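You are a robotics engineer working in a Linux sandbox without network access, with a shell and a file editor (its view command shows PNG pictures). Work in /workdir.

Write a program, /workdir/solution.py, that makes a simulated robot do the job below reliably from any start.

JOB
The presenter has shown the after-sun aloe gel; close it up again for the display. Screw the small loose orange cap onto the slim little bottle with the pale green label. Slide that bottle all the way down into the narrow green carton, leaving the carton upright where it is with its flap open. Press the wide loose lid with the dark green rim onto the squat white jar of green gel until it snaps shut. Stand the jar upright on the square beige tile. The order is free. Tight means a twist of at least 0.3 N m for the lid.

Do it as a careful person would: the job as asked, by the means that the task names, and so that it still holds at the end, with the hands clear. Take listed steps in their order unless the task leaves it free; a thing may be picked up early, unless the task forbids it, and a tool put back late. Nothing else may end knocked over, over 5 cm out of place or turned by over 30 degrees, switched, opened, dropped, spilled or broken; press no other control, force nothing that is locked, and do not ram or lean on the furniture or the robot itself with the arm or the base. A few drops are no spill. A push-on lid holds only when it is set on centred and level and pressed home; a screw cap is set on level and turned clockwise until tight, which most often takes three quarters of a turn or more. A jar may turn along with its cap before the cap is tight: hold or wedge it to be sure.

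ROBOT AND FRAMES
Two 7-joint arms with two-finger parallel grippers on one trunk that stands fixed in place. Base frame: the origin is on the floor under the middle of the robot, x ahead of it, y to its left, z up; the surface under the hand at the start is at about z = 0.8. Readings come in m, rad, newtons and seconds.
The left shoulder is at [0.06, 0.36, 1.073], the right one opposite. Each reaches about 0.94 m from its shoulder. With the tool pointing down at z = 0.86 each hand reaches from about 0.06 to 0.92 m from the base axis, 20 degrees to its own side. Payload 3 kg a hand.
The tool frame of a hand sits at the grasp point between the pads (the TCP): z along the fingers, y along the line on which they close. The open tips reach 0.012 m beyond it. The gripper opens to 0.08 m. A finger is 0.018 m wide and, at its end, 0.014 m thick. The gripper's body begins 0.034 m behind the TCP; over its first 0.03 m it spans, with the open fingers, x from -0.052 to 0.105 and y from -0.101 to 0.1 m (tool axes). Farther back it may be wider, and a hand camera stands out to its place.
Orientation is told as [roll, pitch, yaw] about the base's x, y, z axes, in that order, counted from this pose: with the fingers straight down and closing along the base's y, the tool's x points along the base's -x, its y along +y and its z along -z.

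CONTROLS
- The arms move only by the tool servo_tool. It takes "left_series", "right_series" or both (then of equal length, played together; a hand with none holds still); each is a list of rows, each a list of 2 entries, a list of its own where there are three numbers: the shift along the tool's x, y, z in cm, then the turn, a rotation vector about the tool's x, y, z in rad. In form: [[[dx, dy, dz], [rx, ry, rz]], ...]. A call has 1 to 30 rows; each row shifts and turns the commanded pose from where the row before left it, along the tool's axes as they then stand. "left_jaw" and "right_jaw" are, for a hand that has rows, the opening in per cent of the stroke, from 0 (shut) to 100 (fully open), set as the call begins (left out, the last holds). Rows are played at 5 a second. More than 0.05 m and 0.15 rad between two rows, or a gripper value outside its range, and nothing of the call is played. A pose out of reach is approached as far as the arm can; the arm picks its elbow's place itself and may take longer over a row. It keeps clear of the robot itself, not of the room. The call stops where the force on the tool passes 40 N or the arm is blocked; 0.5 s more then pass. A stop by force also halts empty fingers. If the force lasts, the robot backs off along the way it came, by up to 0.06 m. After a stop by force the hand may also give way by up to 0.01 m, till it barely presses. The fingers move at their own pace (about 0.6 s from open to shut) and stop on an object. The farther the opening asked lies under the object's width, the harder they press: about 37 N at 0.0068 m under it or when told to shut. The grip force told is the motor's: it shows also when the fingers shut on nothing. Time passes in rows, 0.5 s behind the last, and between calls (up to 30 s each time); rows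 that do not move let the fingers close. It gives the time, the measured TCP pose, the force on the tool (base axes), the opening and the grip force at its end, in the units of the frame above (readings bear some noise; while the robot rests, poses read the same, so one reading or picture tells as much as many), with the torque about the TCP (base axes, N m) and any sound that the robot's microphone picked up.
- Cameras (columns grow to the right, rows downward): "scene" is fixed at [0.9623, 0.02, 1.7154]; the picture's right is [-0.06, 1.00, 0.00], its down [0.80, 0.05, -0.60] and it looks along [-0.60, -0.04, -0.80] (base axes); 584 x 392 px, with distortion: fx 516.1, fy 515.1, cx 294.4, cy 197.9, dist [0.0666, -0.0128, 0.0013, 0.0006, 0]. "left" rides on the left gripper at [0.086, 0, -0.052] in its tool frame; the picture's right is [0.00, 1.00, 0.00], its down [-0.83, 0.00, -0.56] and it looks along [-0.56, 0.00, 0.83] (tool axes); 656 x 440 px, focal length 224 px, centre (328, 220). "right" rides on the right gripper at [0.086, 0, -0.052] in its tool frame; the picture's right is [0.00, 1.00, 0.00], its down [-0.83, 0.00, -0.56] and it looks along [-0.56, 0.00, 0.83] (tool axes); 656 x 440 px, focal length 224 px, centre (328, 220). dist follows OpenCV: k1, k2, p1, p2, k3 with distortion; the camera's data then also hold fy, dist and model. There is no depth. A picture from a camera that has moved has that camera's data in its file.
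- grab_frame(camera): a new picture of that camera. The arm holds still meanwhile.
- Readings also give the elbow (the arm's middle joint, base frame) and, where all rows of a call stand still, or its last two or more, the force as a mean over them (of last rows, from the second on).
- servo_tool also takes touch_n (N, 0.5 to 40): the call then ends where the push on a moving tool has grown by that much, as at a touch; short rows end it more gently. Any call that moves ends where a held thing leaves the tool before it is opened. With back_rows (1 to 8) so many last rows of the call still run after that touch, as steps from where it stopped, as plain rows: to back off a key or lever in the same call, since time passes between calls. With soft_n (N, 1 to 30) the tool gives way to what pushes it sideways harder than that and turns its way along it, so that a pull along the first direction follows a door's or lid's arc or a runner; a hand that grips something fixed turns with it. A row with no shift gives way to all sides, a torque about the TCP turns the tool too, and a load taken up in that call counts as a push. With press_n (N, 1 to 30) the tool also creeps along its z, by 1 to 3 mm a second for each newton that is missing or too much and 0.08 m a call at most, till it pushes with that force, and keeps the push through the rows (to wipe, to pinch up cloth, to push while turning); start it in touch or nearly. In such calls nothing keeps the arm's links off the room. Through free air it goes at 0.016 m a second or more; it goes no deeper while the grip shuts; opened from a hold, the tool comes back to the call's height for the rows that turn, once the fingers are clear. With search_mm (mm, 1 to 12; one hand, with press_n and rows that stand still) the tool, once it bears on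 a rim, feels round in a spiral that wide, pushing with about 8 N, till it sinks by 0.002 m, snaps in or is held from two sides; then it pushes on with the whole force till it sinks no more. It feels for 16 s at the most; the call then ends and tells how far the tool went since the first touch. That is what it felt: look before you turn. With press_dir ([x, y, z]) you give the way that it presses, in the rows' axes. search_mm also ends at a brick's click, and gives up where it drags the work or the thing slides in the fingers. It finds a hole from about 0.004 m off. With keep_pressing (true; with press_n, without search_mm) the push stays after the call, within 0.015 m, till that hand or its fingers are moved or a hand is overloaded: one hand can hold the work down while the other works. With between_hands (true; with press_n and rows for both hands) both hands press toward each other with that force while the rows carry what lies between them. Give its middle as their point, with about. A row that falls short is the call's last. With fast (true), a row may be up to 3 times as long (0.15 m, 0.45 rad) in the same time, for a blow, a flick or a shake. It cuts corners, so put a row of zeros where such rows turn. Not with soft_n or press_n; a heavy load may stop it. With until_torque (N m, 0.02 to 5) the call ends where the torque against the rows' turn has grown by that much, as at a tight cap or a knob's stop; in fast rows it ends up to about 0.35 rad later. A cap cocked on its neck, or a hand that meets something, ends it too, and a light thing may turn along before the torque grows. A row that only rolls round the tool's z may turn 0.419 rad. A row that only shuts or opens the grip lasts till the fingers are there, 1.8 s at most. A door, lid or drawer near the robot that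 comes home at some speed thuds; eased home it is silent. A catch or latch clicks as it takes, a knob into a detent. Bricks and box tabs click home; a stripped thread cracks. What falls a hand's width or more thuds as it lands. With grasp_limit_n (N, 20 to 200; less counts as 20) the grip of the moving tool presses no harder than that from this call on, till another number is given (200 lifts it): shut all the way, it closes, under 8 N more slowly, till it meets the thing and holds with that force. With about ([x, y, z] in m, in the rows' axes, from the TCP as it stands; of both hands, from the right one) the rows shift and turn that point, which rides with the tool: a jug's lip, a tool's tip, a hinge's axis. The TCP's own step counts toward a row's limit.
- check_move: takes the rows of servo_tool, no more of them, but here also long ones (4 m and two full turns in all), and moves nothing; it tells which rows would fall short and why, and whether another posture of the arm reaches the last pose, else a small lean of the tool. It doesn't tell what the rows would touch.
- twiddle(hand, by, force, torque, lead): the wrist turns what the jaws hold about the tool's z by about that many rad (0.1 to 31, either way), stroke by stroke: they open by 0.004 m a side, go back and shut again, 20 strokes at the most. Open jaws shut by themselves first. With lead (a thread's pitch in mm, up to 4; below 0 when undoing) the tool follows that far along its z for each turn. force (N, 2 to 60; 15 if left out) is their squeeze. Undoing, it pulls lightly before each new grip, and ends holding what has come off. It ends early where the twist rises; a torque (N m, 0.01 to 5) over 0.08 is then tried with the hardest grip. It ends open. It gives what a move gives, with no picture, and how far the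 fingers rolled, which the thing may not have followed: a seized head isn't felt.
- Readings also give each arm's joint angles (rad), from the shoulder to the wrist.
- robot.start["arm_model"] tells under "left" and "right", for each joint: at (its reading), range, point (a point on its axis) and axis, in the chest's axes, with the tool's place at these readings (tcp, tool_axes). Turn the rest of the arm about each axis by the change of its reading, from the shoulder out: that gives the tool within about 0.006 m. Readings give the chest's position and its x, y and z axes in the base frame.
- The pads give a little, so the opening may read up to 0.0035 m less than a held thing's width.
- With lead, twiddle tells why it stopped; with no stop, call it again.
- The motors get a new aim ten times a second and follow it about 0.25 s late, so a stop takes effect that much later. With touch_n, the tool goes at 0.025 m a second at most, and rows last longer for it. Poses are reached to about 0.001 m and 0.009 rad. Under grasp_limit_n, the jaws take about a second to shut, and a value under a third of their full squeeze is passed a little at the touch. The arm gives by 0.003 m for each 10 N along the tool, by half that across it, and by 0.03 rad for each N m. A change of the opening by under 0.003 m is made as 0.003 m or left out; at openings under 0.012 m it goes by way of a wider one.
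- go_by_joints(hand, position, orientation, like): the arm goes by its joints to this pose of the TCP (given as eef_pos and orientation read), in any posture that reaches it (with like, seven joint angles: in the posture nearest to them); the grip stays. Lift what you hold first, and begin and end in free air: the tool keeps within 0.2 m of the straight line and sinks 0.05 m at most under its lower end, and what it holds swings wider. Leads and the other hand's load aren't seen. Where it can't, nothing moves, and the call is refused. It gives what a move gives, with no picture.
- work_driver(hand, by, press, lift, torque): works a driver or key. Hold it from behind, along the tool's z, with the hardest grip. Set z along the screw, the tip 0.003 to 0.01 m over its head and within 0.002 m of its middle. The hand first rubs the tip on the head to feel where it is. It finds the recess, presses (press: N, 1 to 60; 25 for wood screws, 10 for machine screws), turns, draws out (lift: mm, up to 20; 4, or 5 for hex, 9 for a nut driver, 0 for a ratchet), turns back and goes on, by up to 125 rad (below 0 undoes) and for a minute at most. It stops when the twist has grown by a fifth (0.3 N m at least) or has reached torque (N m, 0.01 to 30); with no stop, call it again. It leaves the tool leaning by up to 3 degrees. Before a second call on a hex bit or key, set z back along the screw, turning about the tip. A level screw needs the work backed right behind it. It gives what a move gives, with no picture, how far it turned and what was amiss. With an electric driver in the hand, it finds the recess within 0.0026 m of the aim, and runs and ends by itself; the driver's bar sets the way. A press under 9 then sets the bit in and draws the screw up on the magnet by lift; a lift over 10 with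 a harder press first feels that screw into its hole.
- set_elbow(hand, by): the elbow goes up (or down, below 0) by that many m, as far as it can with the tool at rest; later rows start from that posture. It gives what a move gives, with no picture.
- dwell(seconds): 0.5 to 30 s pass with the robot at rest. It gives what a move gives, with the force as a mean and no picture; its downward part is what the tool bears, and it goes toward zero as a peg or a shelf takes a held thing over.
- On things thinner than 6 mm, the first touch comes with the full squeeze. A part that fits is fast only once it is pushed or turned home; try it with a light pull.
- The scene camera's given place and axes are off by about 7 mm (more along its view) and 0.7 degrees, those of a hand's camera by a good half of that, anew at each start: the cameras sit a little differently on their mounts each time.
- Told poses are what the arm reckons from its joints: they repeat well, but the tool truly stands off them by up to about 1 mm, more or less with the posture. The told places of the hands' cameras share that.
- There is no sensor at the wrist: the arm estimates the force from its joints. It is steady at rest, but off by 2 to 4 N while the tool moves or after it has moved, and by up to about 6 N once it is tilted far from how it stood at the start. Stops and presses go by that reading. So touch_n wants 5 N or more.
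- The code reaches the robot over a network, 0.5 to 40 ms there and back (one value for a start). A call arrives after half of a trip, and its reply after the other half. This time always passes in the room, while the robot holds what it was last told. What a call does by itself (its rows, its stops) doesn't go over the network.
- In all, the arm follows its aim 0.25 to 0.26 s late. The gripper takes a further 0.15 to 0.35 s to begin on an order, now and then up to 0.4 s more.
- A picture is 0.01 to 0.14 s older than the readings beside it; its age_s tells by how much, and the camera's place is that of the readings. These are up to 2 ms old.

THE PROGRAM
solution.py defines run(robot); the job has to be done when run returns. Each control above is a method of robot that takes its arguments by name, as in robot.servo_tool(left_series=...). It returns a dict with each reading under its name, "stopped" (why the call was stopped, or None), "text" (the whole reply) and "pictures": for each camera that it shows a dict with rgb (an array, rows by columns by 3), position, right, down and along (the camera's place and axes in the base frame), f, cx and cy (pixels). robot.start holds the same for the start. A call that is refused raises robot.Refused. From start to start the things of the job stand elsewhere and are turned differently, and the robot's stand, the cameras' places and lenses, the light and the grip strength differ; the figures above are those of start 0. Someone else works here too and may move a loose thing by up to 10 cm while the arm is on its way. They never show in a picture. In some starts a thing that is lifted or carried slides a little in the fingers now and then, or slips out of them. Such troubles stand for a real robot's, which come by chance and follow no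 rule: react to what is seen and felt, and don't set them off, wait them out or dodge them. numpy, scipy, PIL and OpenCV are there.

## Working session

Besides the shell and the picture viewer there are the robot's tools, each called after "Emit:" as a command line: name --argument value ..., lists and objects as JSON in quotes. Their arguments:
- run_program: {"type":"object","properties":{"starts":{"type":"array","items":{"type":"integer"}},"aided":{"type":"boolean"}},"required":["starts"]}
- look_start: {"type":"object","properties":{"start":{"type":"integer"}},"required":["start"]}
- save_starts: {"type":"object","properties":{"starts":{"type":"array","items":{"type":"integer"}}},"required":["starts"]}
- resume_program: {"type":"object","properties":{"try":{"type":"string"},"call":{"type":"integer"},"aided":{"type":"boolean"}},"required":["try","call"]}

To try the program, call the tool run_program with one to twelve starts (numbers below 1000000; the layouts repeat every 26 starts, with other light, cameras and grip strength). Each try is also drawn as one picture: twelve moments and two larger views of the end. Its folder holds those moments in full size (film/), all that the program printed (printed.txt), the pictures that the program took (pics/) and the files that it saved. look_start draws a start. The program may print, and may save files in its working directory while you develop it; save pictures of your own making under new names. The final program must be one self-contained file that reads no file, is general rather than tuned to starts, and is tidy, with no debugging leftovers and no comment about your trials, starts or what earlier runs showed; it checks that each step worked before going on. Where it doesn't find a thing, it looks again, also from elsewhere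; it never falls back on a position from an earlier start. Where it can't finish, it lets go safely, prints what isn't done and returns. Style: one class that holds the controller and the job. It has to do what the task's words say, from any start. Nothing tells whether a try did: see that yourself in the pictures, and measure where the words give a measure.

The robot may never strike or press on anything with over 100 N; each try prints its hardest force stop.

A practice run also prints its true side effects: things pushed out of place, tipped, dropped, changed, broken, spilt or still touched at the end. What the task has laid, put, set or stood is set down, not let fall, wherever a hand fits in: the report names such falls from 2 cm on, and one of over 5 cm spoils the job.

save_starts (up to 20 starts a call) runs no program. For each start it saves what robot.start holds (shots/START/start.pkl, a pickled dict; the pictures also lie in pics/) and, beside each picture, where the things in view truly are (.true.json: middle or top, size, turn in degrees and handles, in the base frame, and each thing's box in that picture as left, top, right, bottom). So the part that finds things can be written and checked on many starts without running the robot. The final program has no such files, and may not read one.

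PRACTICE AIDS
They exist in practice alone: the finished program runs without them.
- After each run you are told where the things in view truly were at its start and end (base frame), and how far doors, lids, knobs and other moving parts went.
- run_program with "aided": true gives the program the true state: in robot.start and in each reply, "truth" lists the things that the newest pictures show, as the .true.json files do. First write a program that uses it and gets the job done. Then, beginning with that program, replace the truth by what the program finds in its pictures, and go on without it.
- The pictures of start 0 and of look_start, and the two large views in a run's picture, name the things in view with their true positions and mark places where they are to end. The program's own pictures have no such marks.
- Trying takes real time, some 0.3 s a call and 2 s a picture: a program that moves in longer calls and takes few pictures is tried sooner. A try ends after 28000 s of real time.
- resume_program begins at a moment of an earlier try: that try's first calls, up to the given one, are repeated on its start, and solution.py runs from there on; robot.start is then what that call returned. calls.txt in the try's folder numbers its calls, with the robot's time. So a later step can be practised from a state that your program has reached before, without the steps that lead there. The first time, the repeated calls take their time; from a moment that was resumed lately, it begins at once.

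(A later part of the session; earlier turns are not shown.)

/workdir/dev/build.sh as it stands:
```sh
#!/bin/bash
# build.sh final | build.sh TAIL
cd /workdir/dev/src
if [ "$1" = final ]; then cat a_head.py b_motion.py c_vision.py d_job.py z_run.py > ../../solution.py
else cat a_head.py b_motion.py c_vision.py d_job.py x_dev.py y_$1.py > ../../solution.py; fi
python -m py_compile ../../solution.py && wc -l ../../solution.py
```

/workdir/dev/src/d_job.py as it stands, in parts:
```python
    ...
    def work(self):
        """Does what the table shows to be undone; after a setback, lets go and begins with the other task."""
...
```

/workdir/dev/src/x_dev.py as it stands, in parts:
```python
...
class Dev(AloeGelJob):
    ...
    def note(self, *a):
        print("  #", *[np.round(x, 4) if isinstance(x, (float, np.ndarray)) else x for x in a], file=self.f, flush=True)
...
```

```bash
cd /workdir/dev; cat src/b_motion.py src/c_vision.py
```

```text
    # ---- Moving ----

    def pose(self, hand):
        """The measured pose, its yaw counted on through the wrist's whole range."""
        pose = np.array(self.now[hand + "_eef_pos"] + self.now[hand + "_orientation"], float)
        middle = self.mid_yaw(hand, pose)
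        pose[5] = middle + wrapped(pose[5] - middle)
        return pose

    def opening(self, hand):
        return self.now[hand + "_opening"]

    def servo(self, hand, rows, **options):
        """Plays rows with one hand and returns why they were stopped, if they were."""
        reply = self.robot.servo_tool(**{hand + "_series": rows}, **options)
        self.now.update(reply)
        self.heard += str(reply.get("heard", ""))
        return reply["stopped"]

    def glide(self, hand, *goals, step=0.045, turn=0.14, **options):
        """Goes through the goals in straight lines; returns why it stopped early, or None."""
        path = [self.aim[hand]]
        for goal in goals:
            if not np.allclose(goal, path[-1]):
                path += between(path[-1], goal, step, turn)
        for begin in range(0, len(path) - 1, 30):
            part = path[begin:begin + 31]
            rows = [[(axes(a).T @ (b - a)[:3] * 100).tolist(),
                     Rotation.from_matrix(axes(a).T @ axes(b)).as_rotvec().tolist()]
                    for a, b in zip(part, part[1:])]
            stopped = self.servo(hand, rows, **options)
            self.aim[hand] = self.pose(hand) if stopped else part[-1]
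            if stopped:
                return stopped
        return None

    def move(self, hand, *goals, **options):
        """A move through free air, which has to arrive."""
        for way in (goals, goals[-1:]):
            stopped = self.glide(hand, *way, **options)
            self.check_loads()
            miss = self.pose(hand) - self.aim[hand]
            askew = Rotation.from_matrix(axes(self.pose(hand)).T @ axes(self.aim[hand])).magnitude()
            if stopped or np.linalg.norm(miss[:3]) > 0.012 or askew > 0.1:
                self.aim[hand] = self.pose(hand)
                raise RuntimeError(f"the {hand} hand did not arrive: {stopped or 'out of reach'}")
            self.aim[hand] = self.aim[hand] + 0.6 * miss
            if np.linalg.norm(miss[:3]) < 0.0025:
                return

    def touch(self, hand, goal, force=6.0, step=0.004):
        """Creeps toward the goal; true if something was met on the way."""
        stopped = self.glide(hand, goal, step=step, touch_n=force)
        self.check_loads()
        return bool(stopped)

    def jaws(self, hand, gap):
        self.gap[hand] = gap
        if self.servo(hand, [STILL], **{hand + "_jaw": 100 * gap / STROKE}):
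            self.aim[hand] = self.pose(hand)
            raise RuntimeError(f"the {hand} fingers met something")

    def check_loads(self):
        for hand in HANDS:
            if self.load[hand] and self.opening(hand) < 0.7 * self.gap[hand]:
                name, self.load[hand] = self.load[hand][0], None
                self.begun.add("upset carton")
                if self.carton_home is None:
                    self.carton_home = self.at.get("carton", self.at.get("full carton"))
                raise RuntimeError(f"the {name} slipped out of the {hand} hand")

    # ---- Reach ----

    def chain(self, hand, joints):
        """The TCP, the tool's axes, and each joint's point and axis at these joint angles."""
        model = self.robot.start["arm_model"][hand]
        turn, shift = np.eye(3), np.array(self.robot.start["chest position"])
        points, directions = [], []
        for point, axis, angle in zip(model["point"], model["axis"], joints - model["at"]):
            points.append(turn @ point + shift)
            directions.append(turn @ axis)
            step = cv2.Rodrigues(directions[-1] * angle)[0]
            turn, shift = step @ turn, step @ (shift - points[-1]) + points[-1]
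        tcp, tool = turn @ model["tcp"] + shift, turn @ np.transpose(model["tool_axes"])
        return tcp, tool, np.array(points), np.array(directions)

    def posture(self, hand, pose):
        """Joint angles, elbow up and well inside their ranges, that reach the pose; else None."""
        joints = np.array(self.robot.start["arm_model"][hand]["at"])
        low, high = np.transpose(self.robot.start["arm_model"][hand]["range"]) + [[0.1], [-0.1]]
        low[3], high[3] = 0.7, high[3] + 0.06
        if 0.1 < abs(pose[4]) < 1.0:
            low[5] = 0.5
        home = np.array(self.robot.start[hand + "_eef_pos"] + self.robot.start[hand + "_orientation"])
        for goal in between(home, pose, 0.1, 0.35) + [pose] * 6:
            tcp, tool, points, directions = self.chain(hand, joints)
            miss = np.r_[goal[:3] - tcp, Rotation.from_matrix(axes(goal) @ tool.T).as_rotvec()]
            jacobian = np.vstack([np.cross(directions, tcp - points).T, directions.T])
            upright = -0.3 * joints * (np.arange(7) == 2)
            change = np.linalg.solve(jacobian @ jacobian.T + 1e-4 * np.eye(6), miss - jacobian @ upright)
            joints = np.clip(joints + upright + jacobian.T @ change, low, high)
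        return joints if np.linalg.norm(miss) < 0.003 else None

    def reaches(self, hand, *poses):
        return all(self.posture(hand, pose) is not None for pose in poses)

    def comes_to(self, hand, pose):
        """Whether the hand reaches the pose all the way in from high up."""
        return self.reaches(hand, *way_out(pose, HIGH)[::-1], backed(pose, 0.05), pose)

    def shoulder(self, hand):
        return self.chain(hand, np.zeros(7))[2][0]

    def bearing(self, hand, point):
        return np.arctan2(*(point[:2] - self.shoulder(hand)[:2])[::-1])

    def mid_yaw(self, hand, point):
        """The yaw over the point at which the last joint is in the middle of its range."""
        return self.bearing(hand, point) - SIDE[hand] * np.pi / 4

    # ---- Room ----

    def obstacles(self, skip=()):
        solids = [placed(solid, self.at[name]) for name in self.at if name not in skip for solid in SOLIDS[name]]
        return np.vstack([np.zeros((0, 3)), *solids])

    def room(self, hand, poses, points, gap, laden=False, aloft=False):
        """The least distance of the hand from the points and the table; fingers and load shun the table only aloft."""
        boxes = HAND_BOXES + finger_boxes(gap)
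        if laden and self.load[hand]:
            name, grip = self.load[hand]
            solid = placed(SOLIDS[name][0], grip) @ DOWN
            boxes = boxes + [np.r_[solid.min(axis=0), solid.max(axis=0)]]
        boxes = np.array(boxes)
        middle, half = (boxes[:, 3:] + boxes[:, :3]) / 2, (boxes[:, 3:] - boxes[:, :3]) / 2
        shoulder, least = self.shoulder(hand), 0.1
        for pose in poses:
            tool = axes(pose)
            bottoms = pose[2] + middle @ tool[2] - half @ np.abs(tool[2])
            least = min(least, bottoms[:None if aloft else len(HAND_BOXES)].min() - TABLE)
            near = points[np.linalg.norm(points - pose[:3] + 0.1 * tool[:, 2], axis=1) < 0.3]
            if not len(near):
                continue
            beyond = np.abs(((near - pose[:3]) @ tool)[:, None] - middle) - half
            least = min(least, np.linalg.norm(np.maximum(beyond, 0), axis=2).min())
            flange = pose[:3] - 0.207 * tool[:, 2]
            across = np.cross(tool[:, 2], shoulder + [0, 0, 0.3] - flange)
            across /= np.linalg.norm(across)
            wrist = near - flange - 0.088 * np.cross(across, tool[:, 2])
            wrist -= np.outer(np.clip(wrist @ across, -0.08, 0.08), across)
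            least = min(least, np.linalg.norm(wrist, axis=1).min() - 0.06)
        return least

    def stances(self, hand, point, gap, skip=(), leans=(0.0,), yaws=None, least=0.01, laden=False):
        """The poses with the TCP at the point that the hand can come straight in to, the roomiest first."""
        points, bearing, middle = self.obstacles(skip), self.bearing(hand, point), self.mid_yaw(hand, point)
        yaws = middle + (np.radians(np.arange(-150, 151, 10)) if yaws is None else wrapped(np.array(yaws) - middle))
        ranked = []
        for lean in leans:
            height = point[2] + TIP * (np.cos(lean) - 1) + 0.0105 * abs(np.sin(lean))
            for yaw in yaws[np.abs(yaws - middle) < 2.7]:
                pose = np.r_[point[:2], height, 0.0, lean, yaw]
                way = [backed(pose, by) for by in (0.0, 0.02, 0.045, 0.07, 0.1, 0.13, 0.16)]
                room = self.room(hand, way, points, gap, laden)
                if room >= least:
                    merit = min(room, 0.035) + 0.5 * min(self.room(hand, way[:1], self.clutter, gap, laden), 0.02)
                    ranked.append((0.003 * abs(yaw - bearing - self.slant) + 0.03 * abs(lean) - merit, pose))
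        ranked.sort(key=lambda entry: entry[0])
        return (pose for _, pose in ranked[:40] if self.comes_to(hand, pose))

    def stance(self, *arguments, **options):
        return next(self.stances(*arguments, **options), None)

    def travel(self, hand, goal):
        """Goes back, across and in to the goal, around things or no higher than it takes to keep clear."""
        start, points = self.aim[hand], np.vstack([self.obstacles(), self.clutter])
        aside = np.r_[goal[1] - start[1], start[0] - goal[0], np.zeros(4)]
        for height in np.arange(min(start[2], goal[2]), 1.3, 0.02):
            out, back = way_out(start, height), way_out(goal, height)[::-1]
            for share in (0.0, -0.2, 0.2, -0.4, 0.4):
                via = (out[-1] + back[0]) / 2 + share * aside
                if share and not (0.36 < via[0] < 0.65 and abs(via[1]) < 0.35):
                    continue
                way = between(out[-1], via, 0.015, 0.1) + between(via, back[0], 0.015, 0.1)
                if (self.room(hand, way, points, self.gap[hand], laden=True, aloft=True) > 0.02
                        and self.reaches(hand, out[-1], via, back[0])):
                    return self.move(hand, *out, via, *back, goal, step=0.03 if self.load[hand] else 0.045)
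        raise RuntimeError(f"the {hand} hand has no clear way")

    def park(self, hand):
        """Takes the hand up and to its own side, and the arm back to its usual posture."""
        rest = np.array([0.33, 0.56 * SIDE[hand], 1.2, 0.0, 0.0, 0.0])
        if np.abs(self.aim[hand] - rest).max() < 0.03:
            return
        self.glide(hand, *way_out(self.aim[hand], 1.06))
        self.aim[hand] = self.pose(hand)
        self.glide(hand, rest)
        usual = self.posture(hand, rest)
        if np.abs(self.now[hand + "_joint angles"] - usual).max() > 0.6 and self.pose(hand)[2] > 1.05:
            self.now.update(self.robot.go_by_joints(hand=hand, position=rest[:3].tolist(), orientation=[0, 0, 0],
                                                    like=usual.tolist()))
            self.aim[hand] = rest
        if np.abs(self.pose(hand) - rest).max() > 0.03:
            self.aim[hand] = self.pose(hand)
            raise RuntimeError(f"the {hand} hand did not get out of the way")

    # ---- Seeing ----

    def look(self, hand):
        """A new picture of the hand's camera, sorted by colours that are judged against the cloth's."""
        picture = self.robot.grab_frame(camera=hand)["pictures"][hand]
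        rgb = np.asarray(picture["rgb"], np.float32)
        red, green, blue = cv2.split(np.log(cv2.GaussianBlur(rgb, (0, 0), 0.8) + 12))
        tone = np.dstack([red - green, blue - green, green])
        glare = (red > np.log(260)) & (red > green + 0.05)
        some = tone[:280:4, ::4][~glare[:280:4, ::4]]
        cloth = some[np.all((some > [0.05, -0.35, 4.4]) & (some < [0.4, -0.05, 6.0]), axis=1)]
        tone -= np.median(cloth if len(cloth) else some, axis=0)
        # Where the red has run into its limit, the blue still tells beige from cloth.
        tone[glare, 0] = np.maximum(tone[glare, 0], np.minimum(-1.4 * tone[glare, 1], 0.1))
        colour = {}
        for name, ranges in COLOURS.items():
            beyond = (tone - np.clip(tone, *np.float32(ranges).T)) / np.float32(COLOUR_SLACK)
            colour[name] = np.exp(-0.5 * np.einsum("ijk,ijk->ij", beyond, beyond))
        colour["white in any light"] = np.maximum(colour["white"], 0.3)
        colour["pale"] = np.maximum(colour["pale"], colour["bleached"] * (green > np.log(240)))
        rgb = cv2.GaussianBlur(rgb, (0, 0), 0.6)
        grey = rgb @ np.float32([0.5, 0.3, 0.2])
        shade = {"light": grey, "dark": -grey, "orange": rgb[..., 0] - rgb[..., 2],
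                 "pale": tone @ np.float32([-200, -350, 0]), "beige": tone @ np.float32([900, -540, 0])}
        free = np.zeros(grey.shape, np.uint8)
        free[3:-45, 3:-3] = 1
        view = SimpleNamespace(pose=self.pose(hand), mount=MOUNT, focal=picture["f"], colour=colour, shade=shade,
                               centre=np.array([picture["cx"], picture["cy"]]) - 0.5, free=free)
        if self.mount[hand][0] < SURE + 0.15 and self.opening(hand) > STROKE - 0.001:
            self.mount[hand] = best_of([self.mount[hand], self.calibrate(view)])
        view.mount = self.mount[hand][1]
        fingers = [block(box[:3], box[3:]) @ DOWN for box in finger_boxes(self.opening(hand))]
        return masked(view, [placed(finger, view.pose) for finger in fingers])

    def calibrate(self, view):
        """Works out how the camera sits on its mount from where it sees the open finger pads, with a score."""
        view = altered(view, pose=np.zeros(6))
        edges = self.edges(view, "pads", np.r_[MOUNT[0], 0, 0, 0], 2.0)
        shifts = MOUNT[0] + block(-MOUNT_PLAY, MOUNT_PLAY, (27, 27, 37)) @ MOUNT[1].T
        at, grey = project(view, edges[:, :3] + shifts[:, None]), np.log(view.shade["light"] + 20)
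        contrast = np.clip(pixels(grey, at + 2 * edges[:, 3:5]) - pixels(grey, at - 2 * edges[:, 3:5]), 0, 0.6)
        place, score = self.fit([view], "pads", np.r_[shifts[contrast.sum(1).argmax()], 0, 0, 0], 0.004 * np.eye(6))
        return score, (MOUNT[0] - (place[:3] - MOUNT[0]) @ turn_of(place), turn_of(place).T @ MOUNT[1])

    def likeness(self, views, name, places):
        """How well, from 0 to 1, the thing's colours are seen at each place in its two best views."""
        scores, turns = [], turn_of(places)
        for view in views:
            logs = parts = shown = turned = 0.0
            camera = np.einsum("ni,nij->nj", eye(view) - places[:, :3], turns)
            for colour, surface in SURFACES[name]:
                ray = camera[:, None] - surface[:, :3]
                weight = np.maximum((ray * surface[:, 3:]).sum(2) / np.linalg.norm(ray, axis=2) - 0.1, 0.0)
                at = project(view, surface[:, :3] @ turns.swapaxes(1, 2) + places[:, None, :3])
                seen = weight * pixels(view.free, at)
                share = (seen * pixels(view.colour[colour], at)).sum(1) / (seen.sum(1) + 1e-9)
                count = np.minimum(seen.sum(1), 1.0)
                logs, parts = logs + count * np.log(share + 0.02), parts + count
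                shown, turned = shown + seen.sum(1), turned + weight.sum(1)
            scores.append(np.exp(logs / (parts + 1e-9)) * np.minimum(shown / (0.6 * turned + 1e-9), 1.0))
        return np.sort(scores, axis=0)[-2:].mean(axis=0)

    def edges(self, view, name, place, reach):
        """Rows of: a point on the thing's outline, its normal in the picture, the edge along that, its strength."""
        found = []
        for shade, corners in OUTLINES[name]:
            at = project(view, placed(corners[:, :3], place))
            shown = (((eye(view) - place[:3]) @ turn_of(place) - corners[:, :3]) * corners[:, 3:]).sum(1) >= 0
            ring = cv2.convexHull(at.astype(np.float32), returnPoints=False)[:, 0]
            points, normals = [np.zeros((0, 3))], [np.zeros((0, 2))]
            for a, b in zip(ring, np.roll(ring, -1)):
                length = np.linalg.norm(at[b] - at[a])
                if 0.3 < length < 1000 and (shown[a] or shown[b]):
                    shares = (np.arange(1 + length // 3)[:, None] + 0.5) / (1 + length // 3)
                    points.append(corners[a, :3] + shares * (corners[b] - corners[a])[:3])
                    normals.append(np.ones_like(shares) * (at[b] - at[a])[::-1] * [1, -1] / length)
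            points, normals = np.vstack(points), np.vstack(normals)
            at, steps = project(view, placed(points, place)), np.arange(-reach - 1, reach + 1.1, 0.5)
            line = at[:, None] + steps[:, None] * normals[:, None]
            profile = map_coordinates(view.shade[shade], [line[..., 1], line[..., 0]], order=1, mode="nearest")
            drop, steps = np.maximum(profile[:, :-2] - profile[:, 2:], 1e-3), steps[1:-1]
            peak = np.argmax(drop * np.exp(-0.5 * (steps / reach) ** 2), axis=1)
            near = drop ** 2 * (np.abs(np.arange(len(steps)) - peak[:, None]) <= 2)
            edge = (at * normals).sum(1) + near @ steps / near.sum(1)
            strength = np.clip(np.sqrt(near.max(1)) / 16 - 0.2, 0.0, 1.0)
            found.append(np.c_[points, normals, edge, strength][pixels(view.free, at) > 0])
        return np.vstack(found)

    def fit(self, views, name, place, ways):
        """Fits the outlines to the edges by changing the place in these ways, each of a likely size.

        Gives the place, and the share of the outlines that edges bear out."""
        def misses(step):
            return np.concatenate([
                (project(view, placed(rows[:, :3], place + step @ ways)) * rows[:, 3:5]).sum(1) - rows[:, 5]
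                for view, rows in zip(views, edges)])

        def costs(step):
            return np.r_[misses(step) * strength, 2 * step]

        step = np.zeros(len(ways))
        for reach in (5.0, 3.0, 2.0):
            edges = [self.edges(view, name, place + step @ ways, reach) for view in views]
            strength = np.vstack(edges)[:, 6]
            step = least_squares(costs, step, loss="cauchy", ftol=1e-4).x
        agreement = np.exp(-0.5 * misses(step) ** 2 / min(len(views), 2))
        return place + step @ ways, strength @ agreement / (len(strength) + 1)

    def judge(self, views, name, place, ways):
        place, support = self.fit(views, name, place, np.array(ways))
        return self.likeness(views, name, place[None])[0] * np.sqrt(support), place

    def search(self, views, name, rest, reach):
        """Score and place of the best match within that reach in x and y, resting as in the place given."""
        def places(tries):
            return np.c_[tries[:, :3] - turn_of(tries) @ [0.0, 0.0, KEY[name]], tries[:, 3:]]

        colour, half = SURFACES[name][0][0], np.r_[reach * np.ones(2), 0.0]
        spots = along(rest, KEY[name]) + block(-half, half, (half / 0.002).astype(int) + 1)
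        hits = sum(pixels(view.colour[colour] * view.free, project(view, spots)) > 0.4 for view in views)
        turns, odds = name not in ROUND or lies(rest), hits ** 2 + 0.001
        spots = self.chance.choice(spots, np.clip(hits.sum() * (2 + 8 * turns), 50, 2500), p=odds / odds.sum())
        tries = np.c_[spots, np.tile(rest[3:], (len(spots), 1))]
        any_yaw = turns and half[0] > 0.02
        tries[1::2, 5] += any_yaw * self.chance.uniform(-np.pi, np.pi, len(tries) // 2)
        for scatter in (0.012, 0.012, 0.009) * int(any_yaw) + (0.006, 0.004, 0.002, 0.001, 0.0):
            best = tries[np.argsort(-self.likeness(views, name, places(tries)))[:40]]
            nudges = self.chance.normal(size=(8, len(best), 6)) * scatter * [1, 1, 0, 0, 0, 30 * turns]
            tries = np.vstack([best, *(best + nudges)])
        ways = np.diag([0.004, 0.004, 0, 0, 0, 0.1])[[0, 1, 5] if turns else [0, 1]]
        if name == "cap":
            best[::7, 5] = rest[5] + turns * np.linspace(-1.3, 1.3, 6)
            score, place = best_of(self.judge(views, name, place, ways) for place in places(best[::7]))
            return score, self.right_way_round(views, place)
        starts = places(best[:1])
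        if any_yaw:
            quarters = np.split(places(best[0] + np.outer(np.radians(np.arange(-45, 315, 5)), np.eye(6)[5])), 4)
            starts = [quarter[self.likeness(views, name, quarter).argmax()] for quarter in quarters]
        return best_of(self.judge(views, name, place, ways) for place in starts)

    def right_way_round(self, views, place):
        """The cap's place, end for end if need be: its open end is darker than the rim around it."""
        height, doubt = ROUND["cap"][1], 0.0
        for view in views:
            for end, outward in ((0.0, -1.0), (height, 1.0)):
                middle, rim = (placed(drum(radius, end, count=12), place) for radius in (0.003, 0.0102))
                ray = eye(view) - middle[0]
                shown = outward * turn_of(place)[:, 2] @ ray / np.linalg.norm(ray)
                if shown > 0.25 and pixels(view.free, project(view, middle)).all():
                    inside, around = (np.median(pixels(view.shade["light"], project(view, ring)))
                                      for ring in (middle, rim))
                    doubt += shown * outward * np.sign(around - 1.22 * inside)
        return np.r_[along(place, height), 0.0, np.pi - place[4], place[5] + np.pi] if doubt > 0 else place

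    def stands(self, name, ground, yaw=0.0):
        """The ways a thing may rest with the part to look for over that point: after a mishap also fallen over."""
        stands = [(0.0, 0.0)]
        if name == "upset carton":
            stands = [(ROUND[name][0], np.pi / 2 - on_flap) for on_flap in (0.0, 0.14, 0.28)]
        elif self.upset and name in ("cap", "bottle", "capped bottle", "shut jar"):
            stands += [(ROUND[name][0], np.pi / 2)] + [(ROUND[name][1], np.pi)] * (name == "cap")
        places = [raised(np.r_[ground, 0.0, pitch, yaw], up) for up, pitch in stands]
        return [np.r_[2 * place[:2] - along(place, KEY[name])[:2], place[2:]] for place in places]

    def rests(self, name):
        """Where to search for a thing and how far around: on the table, on the tile, or leaning on the jar."""
        rests = [(rest, np.array([0.325, 0.52])) for rest in self.stands(name, [0.575, 0.0, TABLE])]
        if self.tile is not None and name in ROUND and name != "upset carton":
            rests += [(rest, TILE[0]) for rest in self.stands(name, along(self.tile, TILE[1]))]
        if self.upset and name == "lid" and "jar" in self.at:
            rests += [(self.at["jar"] + [0, 0, ROUND[name][0] * np.sin(pitch), 0, pitch, 0], 0.07)
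                      for pitch in (0.8, 1.0)]
        return rests + [(self.tile, 0.012)] * (name == "tile" and self.tile is not None)

    def find_things(self, views):
        """Finds the things of the job anew and maps the rest; gives the names of those not found."""
        self.tile, self.at, missing = self.at.get("tile", self.tile), {}, []
        for name, *closed in (("carton", "full carton", "upset carton"), ("bottle", "capped bottle"),
                              ("jar", "shut jar"), ("lid",), ("cap",), ("tile",)):
            if any(name in PARTS.get(whole, ()) for whole in self.at):
                continue
            shapes = [name, *self.begun.intersection(closed)]
            score, place, found = best_of((*self.search(views, shape, *rest), shape)
                                          for shape in shapes for rest in self.rests(shape))
            if score < SURE:
                missing.append(name)
                continue
            self.at[found] = place
            if found != "tile":
                views = [masked(view, [placed(solid, place) for solid in SOLIDS[found]]) for view in views]
        cells = block([0.2, -0.55, TABLE], [0.92, 0.55, TABLE], (73, 111, 1))
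        seen = sum(pixels(view.free, project(view, cells)) for view in views)
        bare = sum(pixels(view.free * np.maximum(view.colour["cloth"], view.colour["beige"]), project(view, cells))
                   for view in views)
        taken = binary_opening((bare < 0.25 * seen).reshape(111, 73), np.ones((2, 2))).ravel()
        self.clutter = cells[taken] + [0, 0, 0.025]
        return missing

    def survey(self):
        """Looks the table over with both hands' cameras, from more places while something is missing."""
        views = []
        for lookouts in LOOKOUTS:
            for hand in HANDS:
                self.park(OTHER[hand])
                self.park(hand)
                self.jaws(hand, STROKE)
                for x, y, z, pitch in lookouts:
                    self.move(hand, np.array([x, y * SIDE[hand], z, 0.0, pitch, 0.0]))
                    views.append(self.look(hand))
            self.park(hand)
            if not self.find_things(views):
                return

    def observe(self, hand, wanted=None):
        """Looks at the hand's load and at all that is in view; true if the wanted thing is seen."""
        view, seen = self.look(hand), False
        if self.load[hand]:
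            self.inspect(hand, altered(view, pose=np.zeros(6)))
            view = masked(view, [placed(SOLIDS[self.load[hand][0]][0], self.held(hand, view.pose))])
        distance = {name: np.linalg.norm(place[:2] - eye(view)[:2]) for name, place in self.at.items()}
        for name in sorted(self.at, key=lambda name: (name == "tile", distance[name])):
            score, found = near = self.search([view], name, self.at[name], 0.012)
            if score <= SURE + 0.1:
                score, found = best_of([near, self.search([view], name, self.at[name], 0.12)])
            if score > SURE if name == wanted else score > 0.78 and near[0] < SURE:
                self.at[name], seen = found, seen or name == wanted
            view = masked(view, [placed(solid, self.at[name]) for solid in SOLIDS[name]])
        return seen

    def study_cap(self):
        """Tells from close by which way up the cap has come to rest."""
        place = self.at["cap"]
        ground = np.r_[along(place, 0.008)[:2], lowest("cap", place)]
        for hand in HANDS:
            pose = self.stance(hand, ground + [0, 0, 0.08], STROKE, ("cap",))
            if pose is not None:
                self.travel(hand, pose)
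                view, stands = self.look(hand), self.stands("cap", ground, place[5])
                score, found = best_of(self.search([view], "cap", rest, 0.02) for rest in stands)
                self.at["cap"] = found if score > SURE else place
                return

    def inspect(self, hand, view):
        """Measures how the load sits in the fingers, where it may have slid, unless it shows too little for that."""
        name, grip = self.load[hand]
        if name in ("jar", "upset carton"):
            return
        roll, pitch = (np.r_[np.cross(turn, grip[:3]), turn] for turn in np.eye(3)[:2])
        ways = [*np.diag([0.002, 0.001, 0.003, 0, 0, 0])[:3], 0.01 * roll, 0.02 * pitch]
        score, found = self.judge([view], name, grip, ways)
        if score < 0.8:
            score, found = best_of([(score + 0.05, found)] + [
                self.judge([view], name, raised(grip, slide) + swing * pitch, ways)
                for slide in (0.003, 0.0, -0.003, -0.006, -0.009) for swing in (0.0, -0.07, 0.07)])
        if score < SURE + 0.05:
            raise RuntimeError(f"the {name} does not sit well in the fingers")
        self.load[hand] = (name, found)

    def check_whole(self, hand, place):
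        """Checks, after a lift by the cap or lid, that the body has not stayed behind at the place."""
        name, grip = self.load[hand]
        body, top, height = CLOSED[name]
        score, found = self.search([self.look(hand)], body, place, 0.006)
        if score > SURE + 0.1:
            self.at[body], self.load[hand] = found, (top, np.r_[along(grip, height), grip[3:]])
            self.made_fast.discard(top)
            raise RuntimeError(f"only the {top} came along")
```

```bash
cd /workdir/dev; cat src/x_dev.py; cat sim2.py; cat sim.py | head -120; diff old/src_c11/d_job.py src/d_job.py | head -150
```

```text
import json, traceback, time
class Dev(AloeGelJob):
    def __init__(self, robot):
        super().__init__(robot)
        self.f = open("out.txt", "w"); self.T = {}; self.calls = 0; self.shots = []; self.absorb(robot.start)
    def absorb(self, reply):
        for t in reply.get("truth") or []:
            n = t["name"]
            if n == "lid": n = "cap" if t["size"][0] < 0.04 else "lid"
            if n == "gel carton" and "top" in t: continue
            n = {"aloe gel bottle": "bottle", "aloe gel jar": "jar", "gel carton": "carton", "swatch tile": "tile"}.get(n, n)
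            if n in ("cap", "bottle", "jar", "lid", "carton", "tile"): self.T[n] = t
    def note(self, *a):
        print("  #", *[np.round(x, 4) if isinstance(x, (float, np.ndarray)) else x for x in a], file=self.f, flush=True)
    def who(self):
        return "/".join(list(dict.fromkeys(f.name for f in traceback.extract_stack()[:-2] if f.name not in ("glide", "servo", "sight", "run", "work", "<module>", "_run_code", "_run_module_as_main", "move", "look")))[-2:])
    def servo(self, hand, rows, **o):
        before = dict(self.T)
        s = super().servo(hand, rows, **o); self.calls += 1; self.absorb(self.now); n = self.now
        ch = [f"{k}{v['centre']}y{v['yaw']:.0f}t{v['tilt']}" for k, v in self.T.items() if k in before and (v["centre"], v["yaw"], v["tilt"]) != (before[k]["centre"], before[k]["yaw"], before[k]["tilt"])]
        print(f"{self.calls} t{n['time']:.0f} {self.who()} {hand[0]} {n[hand+'_eef_pos']}{n[hand+'_orientation']} F{n[hand+'_ft_force']} Tz{n[hand+'_torque'][2]}/{n[OTHER[hand]+'_torque'][2]} o{n[hand+"_opening"]} g{n[hand+"_gripper_force"]} {("E", n[hand+"_elbow"], np.round(n[hand+"_joint angles"],2).tolist()) if self.JOINTS or abs(n[hand+"_orientation"][1]) > 0.5 else ""} {('TOUCH' if 'as much as was asked' in (s or '') else s or '')[:120]} {n.pop('heard', '')} {' '.join(ch)}".replace(", ", ","), file=self.f, flush=True)
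        return s
    def look(self, hand):
        robot = self.robot; got = {}
        class R:
            start = robot.start
            def grab_frame(s, camera): got.update(robot.grab_frame(camera=camera)); return got
        self.robot = R()
        try: v = super().look(hand)
        finally: self.robot = robot
        self.calls += 1; self.absorb(got); L = self.load[hand]
        self.shots.append(dict(call=self.calls, cam=hand, tag=self.who(), truth=dict(self.T), pose=self.pose(hand).tolist(), opening=self.opening(hand), load=L and (L[0], L[1].tolist()), at={k: p.tolist() for k, p in self.at.items()}))
        json.dump(self.shots, open("shots.json", "w")); self.note("shot", len(self.shots) - 1, self.who())
        return v
    def err(self, n, p):
        t = self.T.get({"capped bottle": "bottle", "shut jar": "jar", "full carton": "carton"}.get(n, n))
        if t is None: return np.round(p, 3).tolist()
        return np.round(1e3 * (placed(np.array([0, 0, t["size"][2] / 2]), p)[0] - t["centre"]), 1).tolist()
    def search(self, views, name, rest, reach):
        s, p = super().search(views, name, rest, reach); self.sc[name] = max(self.sc.get(name, 0), round(float(s), 2)); return s, p
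    sc = {}; JOINTS = False
    def find_things(self, views):
        self.sc = {}; m = super().find_things(views)
        self.note("found", {n: (self.sc[n], self.err(n, p), round(float(p[4]), 1)) for n, p in self.at.items()}, "missing", [(n, self.sc[n]) for n in m], len(self.clutter)); return m
    def observe(self, hand, wanted=None):
        old = dict(self.at); self.sc = {}; r = super().observe(hand, wanted)
        self.note("saw", wanted, r, wanted and (self.sc[wanted], self.err(wanted, self.at[wanted])), [("MOVED", n, self.sc[n], self.err(n, p)) for n, p in self.at.items() if n != wanted and p is not old[n] or np.linalg.norm((p - old[n])[:2]) > 0.012]); return r
    def judge(self, *a):
        r = super().judge(*a); self.best = max(getattr(self, "best", 0), r[0]); return r
    def inspect(self, hand, view):
        self.best = 0
        try: super().inspect(hand, view)
        finally: n, g = self.load[hand]; self.note("held", n, round(float(self.best), 2), g, self.err(n, self.held(hand, self.pose(hand))))
    def let_go(self, hand):
        if hand == "left": self.note("SETBACK", traceback.format_exc().strip().splitlines()[-1])
        super().let_go(hand)
from sim import *
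UP=pickle.load(open("upset.pkl","rb"))
class S2(Sim):
    def clasp(s,h,n): s.jaws(h,0.0); s.O[h]=0.045 if "carton" in n else s.O[h]
    def survey(s):
        super().survey(); p=s.at.get("upset carton")
        if p is not None and p[4]==0:
            del s.at["upset carton"]; s.at["carton"]=np.r_[p[:5],s.last]; s.ev.append("UP")
    def put(s,h,place):
        if s.load[h][0]=="upset carton": s.last=s.put_stance(h,place)[5] if s.put_stance(h,place) is not None else 0
        super().put(h,place)
    def put_carton_back(s):
        super().put_carton_back(); s.at["full carton"]=s.carton_home.copy(); s.ev.append("HOME")
    def jar_is_stood(s): return True
def two(L,seed,real):
    j=S2(L,seed,0,0); c=j.at.pop("carton"); j.carton_home=c; j.upset=True; j.begun={"capped bottle","upset carton"}; j.made_fast={"cap"}
    del j.at["cap"],j.at["bottle"]
    if real: j.at={k:v.copy() for k,v in UP[L][0].items()}; j.clutter=UP[L][1]
    else:
        for _ in range(30):
            a=c[5]+j.rng.normal()*.15; p=np.r_[c[:2]+j.rng.uniform(-.025,.02)*np.array([np.cos(a),np.sin(a)]),.8215,0,1.43,a]
            if j.bare("upset carton",p,.002): break
        else: return None,None
        j.at["upset carton"]=p
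        for _ in range(200):
            p=np.r_[c[:2]+j.rng.normal(size=2)*.08,.815,0,np.pi/2,j.rng.uniform(-3,3)]
            if j.bare("capped bottle",p,.004): break
        j.at["capped bottle"]=p
    with contextlib.redirect_stdout(io.StringIO()): j.work()
    return j,j.bottle_is_packed()
if __name__=="__main__":
    for L,seed,real in eval(sys.argv[1]):
        t=time.time(); j,ok=two(L,seed,real)
        if j: print(L,"OK" if ok else "FAIL",f"{time.time()-t:.0f}s"," ".join(j.ev)[:330],flush=True)
from vt import *
import pickle, io, contextlib, collections, traceback
SC=pickle.load(open("scenes.pkl","rb"))
class Sim(AloeGelJob):
    """Ideal world, for finding dead ends in the planning."""
    def __init__(s,L,seed,slip,shift):
        st=pickle.load(open(f"/workdir/shots/{L}/start.pkl","rb"))
        class R:
            start=st; Refused=KeyboardInterrupt
        s.P={h:np.array(st[h+"_eef_pos"]+st[h+"_orientation"]) for h in HANDS}; s.O={h:.08 for h in HANDS}
        super().__init__(R()); s.rng=np.random.default_rng(seed); s.slip=slip; s.ev=[]; s.picks=0
        s.at={k:v.copy() for k,v in SC[L][0].items()}; s.clutter=SC[L][1]; s.lost={}; s.nslip=0
        if shift:
            for _ in range(200):
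                n=s.rng.choice(["cap","lid","jar","bottle","tile","carton"]); a=s.rng.uniform(0,7); p=s.at[n]+s.rng.uniform(.04,.1)*np.array([np.cos(a),np.sin(a),0,0,0,0])
                if s.bare(n,p,.02): s.at[n]=p; s.ev.append(f"moved {n}"); break
    def bare(s,n,p,gap):
        pts=np.vstack([s.obstacles((n,)),s.clutter]); me=np.vstack([placed(x,p) for x in SOLIDS[n]])
        return np.linalg.norm(pts[:,None,:2]-me[None,::3,:2],axis=2).min()>gap and p[0]>.29
    def pose(s,h): return s.P[h].copy()
    def opening(s,h): return s.O[h]
    def glide(s,h,*goals,**o):
        for g in goals: s.aim[h]=s.P[h]=np.array(g,float)
    def jaws(s,h,gap): s.gap[h]=gap; s.O[h]=gap if gap else getattr(s,"w",.03)
    def check_loads(s): pass
    def touch(s,h,goal,force=6,step=0):
        who=sys._getframe(1).f_code.co_name
        s.glide(h,raised(goal,.015 if who=="put" else 0)); return who=="put"
    def set_on(s,h,seat,yaws,depth): s.glide(h,s.over(h,seat,yaws[0])); s.heard="snap"
    def twist(s,h): pass
    def park(s,h): s.glide(h,np.array([0.33,0.56*SIDE[h],1.2,0,0,0]))
    def survey(s):
        for h in HANDS: s.park(h)
        s.at.update(s.lost); s.lost={}
    def observe(s,h,w=None): return True
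    def check_whole(s,h,p): pass
    def study_cap(s): pass
    def pick(s,h,n,hold=None):
        s.w=(hold or GRIP[n])[1]-.001; s.picks+=1; s.ev.append(f"{h[0]}:{n}"); super().pick(h,n,hold); s.w=.03
    def put(s,h,place):
        n=s.load[h][0]; super().put(h,place); p=s.at[n]; s.ev.append(f"put{np.round(p[:2],2).tolist()}")
        if p[4]:
            pitch=np.pi/2 if abs(abs(p[4])-np.pi/2)<.8 else np.pi
            if p[4]<0: p[5]+=np.pi
            s.at[n]=np.r_[p[:2],.8+(ROUND[n][0] if pitch<2 else ROUND[n][1]),0,pitch,p[5]]
    def travel(s,h,goal):
        a=s.aim[h]; super().travel(h,goal)
        if s.load[h] and s.nslip<2 and s.rng.random()<s.slip:
            n=s.load[h][0]
            for _ in range(50):
                xy=(a+s.rng.uniform(.1,1)*(goal-a))[:2]+s.rng.normal(size=2)*.02
                s.upset=True; p=s.stands(n,[*xy,.8],s.rng.uniform(-3,3)); p=p[s.rng.integers(len(p))] if s.rng.random()<.6 else p[0]
                if s.bare(n,p,.006):
                    s.lost[n]=p; s.load[h]=None; s.nslip+=1; s.ev.append(f"SLIP{np.round(p[[0,1,4,5]],2).tolist()}"); raise RuntimeError("slip")
    def let_go(s,h):
        if h=="left":
            m=traceback.format_exc().strip().splitlines()[-1].split(": ",1)[1]
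            if m!="slip": s.ev.append("!"+m)
        super().let_go(h)
def one(L,seed,slip,shift):
    j=Sim(L,seed,slip,shift); t=time.time()
    with contextlib.redirect_stdout(io.StringIO()): j.work()
    return j,j.bottle_is_packed() and j.jar_is_stood(),time.time()-t
if __name__=="__main__":
    slip,shift,seeds=float(sys.argv[1]),int(sys.argv[2]),eval(sys.argv[3]); n=bad=0
    for seed in seeds:
        for L in sorted(SC):
            j,ok,t=one(L,seed*100+L,slip,shift); n+=1; bad+=not ok
            if not ok or len(sys.argv)>4 or any(e[0]=="!" for e in j.ev): print(L,seed,"OK" if ok else "FAIL",f"{t:.0f}s",j.picks," ".join(j.ev)[:420],flush=True)
    print(bad,"of",n)
66a67,73
>     def clasp(self, hand, name):
>         """Shuts the fingers on a thing. As the carton cracks in a full grip, they only just meet its two widths."""
>         for gap in (0.043, 0.0365) if "carton" in name else (0.0,):
>             self.jaws(hand, gap)
>             if self.now[hand + "_gripper_force"] > 3.0:
>                 return
> 
78c85
<         self.jaws(hand, 0.0)
---
>         self.clasp(hand, name)
338a346,354
>     def smooth_flap(self, hand, yaw):
>         """Strokes the full carton's flap out and down with the shut fingers, as a fall may have bent it up."""
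>         way = np.array([[out, 0.0, CARTON[2] + TIP + up] for out, up in ((0.01, 0.025), (0.03, 0.0035))])
>         inner, outer = (np.r_[point, 0.0, 0.0, yaw] for point in placed(way, self.at["full carton"]))
>         self.jaws(hand, 0.0)
>         self.travel(hand, raised(inner, 0.04))
>         self.move(hand, inner, outer, step=0.005)
>         self.move(hand, inner, step=0.01)
> 
347a364
>                 self.smooth_flap(hand, here[5])
349,352c366,370
<                 self.travel(hand, raised(here, 0.03))
<                 self.move(hand, here, step=0.01)
<                 self.jaws(hand, 2 * CARTON[1] - 0.003)
<                 self.move(hand, raised(here, 0.03), raised(there, 0.03), step=0.01)
---
>                 self.move(hand, raised(here, 0.03), here, step=0.01)
>                 self.clasp(hand, "full carton")
>                 self.load[hand] = ("upset carton", raised(np.zeros(6), self.at.pop("full carton")[2] - here[2]))
>                 self.move(hand, raised(here, 0.03), step=0.01)
>                 self.travel(hand, raised(there, 0.03))
354c372
<                 self.jaws(hand, STROKE)
---
>                 self.release(hand, STROKE)
366a385,388
>         for _ in range(3):
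>             if "upset carton" in self.at:
>                 self.lay_open("upset carton", "left" if self.carton_home[1] > 0 else "right")
>                 self.survey()
```

```bash
cd /workdir/dev; cat > src/y_upset.py <<'EOF'


class Up(Dev):
    def absorb(self, reply):
        super().absorb(reply)
        for t in reply.get("truth") or []:
            if t["name"] == "gel carton lid":
                v = {k: t[k] for k in t if k not in ("name", "box", "size", "centre", "yaw", "tilt")}
                if v != getattr(self, "flap", None): self.flap = v; self.note("FLAP", v)
    def find_things(self, views):
        m = super().find_things(views); self.n = getattr(self, "n", 0) + 1
        if self.n > LIMIT: raise SystemExit
        return m
    def jar_is_stood(self): return True
LIMIT = 7
def run(robot):
    job = Up(robot); job.upset = True; job.begun = {"capped bottle", "upset carton"}; job.made_fast = {"cap"}
    job.carton_home = np.array([0.413, 0.043, 0.8, 0, 0, np.radians(16)])
    try: job.work()
    except SystemExit: pass
EOF
./build.sh upset; awk 'length>120' src/[abcd]_*.py
```

```text
1335 ../../solution.py
```

Emit:
resume_program --try "041_start3053" --call 82 --aided true

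```text
start 3053: the program ran to its end; ended at 647 s after 277 calls; force stops 0; side effects: gel box was pushed out of place; gel box lid was changed; picture: runs/051_start3053/film.png
truly, at the start (base frame, m): aloe gel bottle middle [0.454, 0.102, 0.861], turned 104.0 degrees; gel carton top [0.413, 0.043, 0.802], turned -74.0 degrees; aloe gel jar middle [0.532, 0.264, 0.825], turned 165.0 degrees; swatch tile middle [0.342, -0.066, 0.806], turned -174.0 degrees; gel carton tuck flap middle [0.469, 0.058, 0.95], turned to 19.5 degrees (shut 0.0, open 80.0); gel carton lid middle [0.452, 0.054, 0.94], turned to 170.0 degrees (shut 0.0, open 170.0); gel carton middle [0.413, 0.043, 0.868], turned -74.0 degrees; lid middle [0.55, -0.04, 0.805], turned -90.0 degrees; lid middle [0.38, 0.28, 0.808], turned -90.0 degrees; pink shuttlecock middle [0.668, -0.116, 0.821], turned -41.0 degrees; blue shuttlecock middle [0.655, -0.218, 0.821], turned 25.0 degrees; face mask sachet middle [0.712, 0.085, 0.804]; face mask sachet middle [0.748, 0.01, 0.807]; face mask sachet middle [0.75, 0.01, 0.802]; face mask box lid middle [0.904, -0.055, 1.005], turned to -0.0 degrees (shut 0.0, open 170.0); face mask sachet middle [0.72, 0.202, 0.802]
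truly, at the end (base frame, m): aloe gel bottle middle [0.523, 0.42, 0.861], turned 61.0 degrees; gel carton top [0.476, 0.159, 0.802], turned 100.0 degrees; aloe gel jar middle [0.532, 0.264, 0.825], turned 165.0 degrees; swatch tile middle [0.342, -0.066, 0.806], turned -174.0 degrees; water mist bottle trigger middle [0.48, -0.619, 0.98], turned to -0.0 degrees (shut 0.0, open 20.0); water mist bottle middle [0.48, -0.65, 0.912], turned -90.0 degrees; lid middle [0.523, 0.42, 0.917], turned -60.0 degrees; makeup brush middle [0.32, -0.58, 0.816], turned -70.0 degrees
truly, parts that move: gel carton tuck flap turns from 0 (shut) to 80 (open) degrees: 19.5 at the start, 19.5 to 20.6 on the way, 20 at the end; gel carton lid turns from 0 (shut) to 170 (open) degrees: 170 at the start, 89.4 to 170 on the way, 89.5 at the end; face mask box lid turns from 0 (shut) to 170 (open) degrees: -0 at the start, -0 to -0 on the way, -0 at the end; water mist bottle trigger turns from 0 (shut) to 20 (open) degrees: -0 at the start, -0 to -0 on the way, -0 at the end; body mask box lid turns from 0 (shut) to 170 (open) degrees: -0 at the start, -0 to -0 on the way, -0 at the end
Setback: the upset carton did not come to stand
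Setback: the carton is not where it was
Setback: the carton is not where it was
Setback: the carton is not where it was
```

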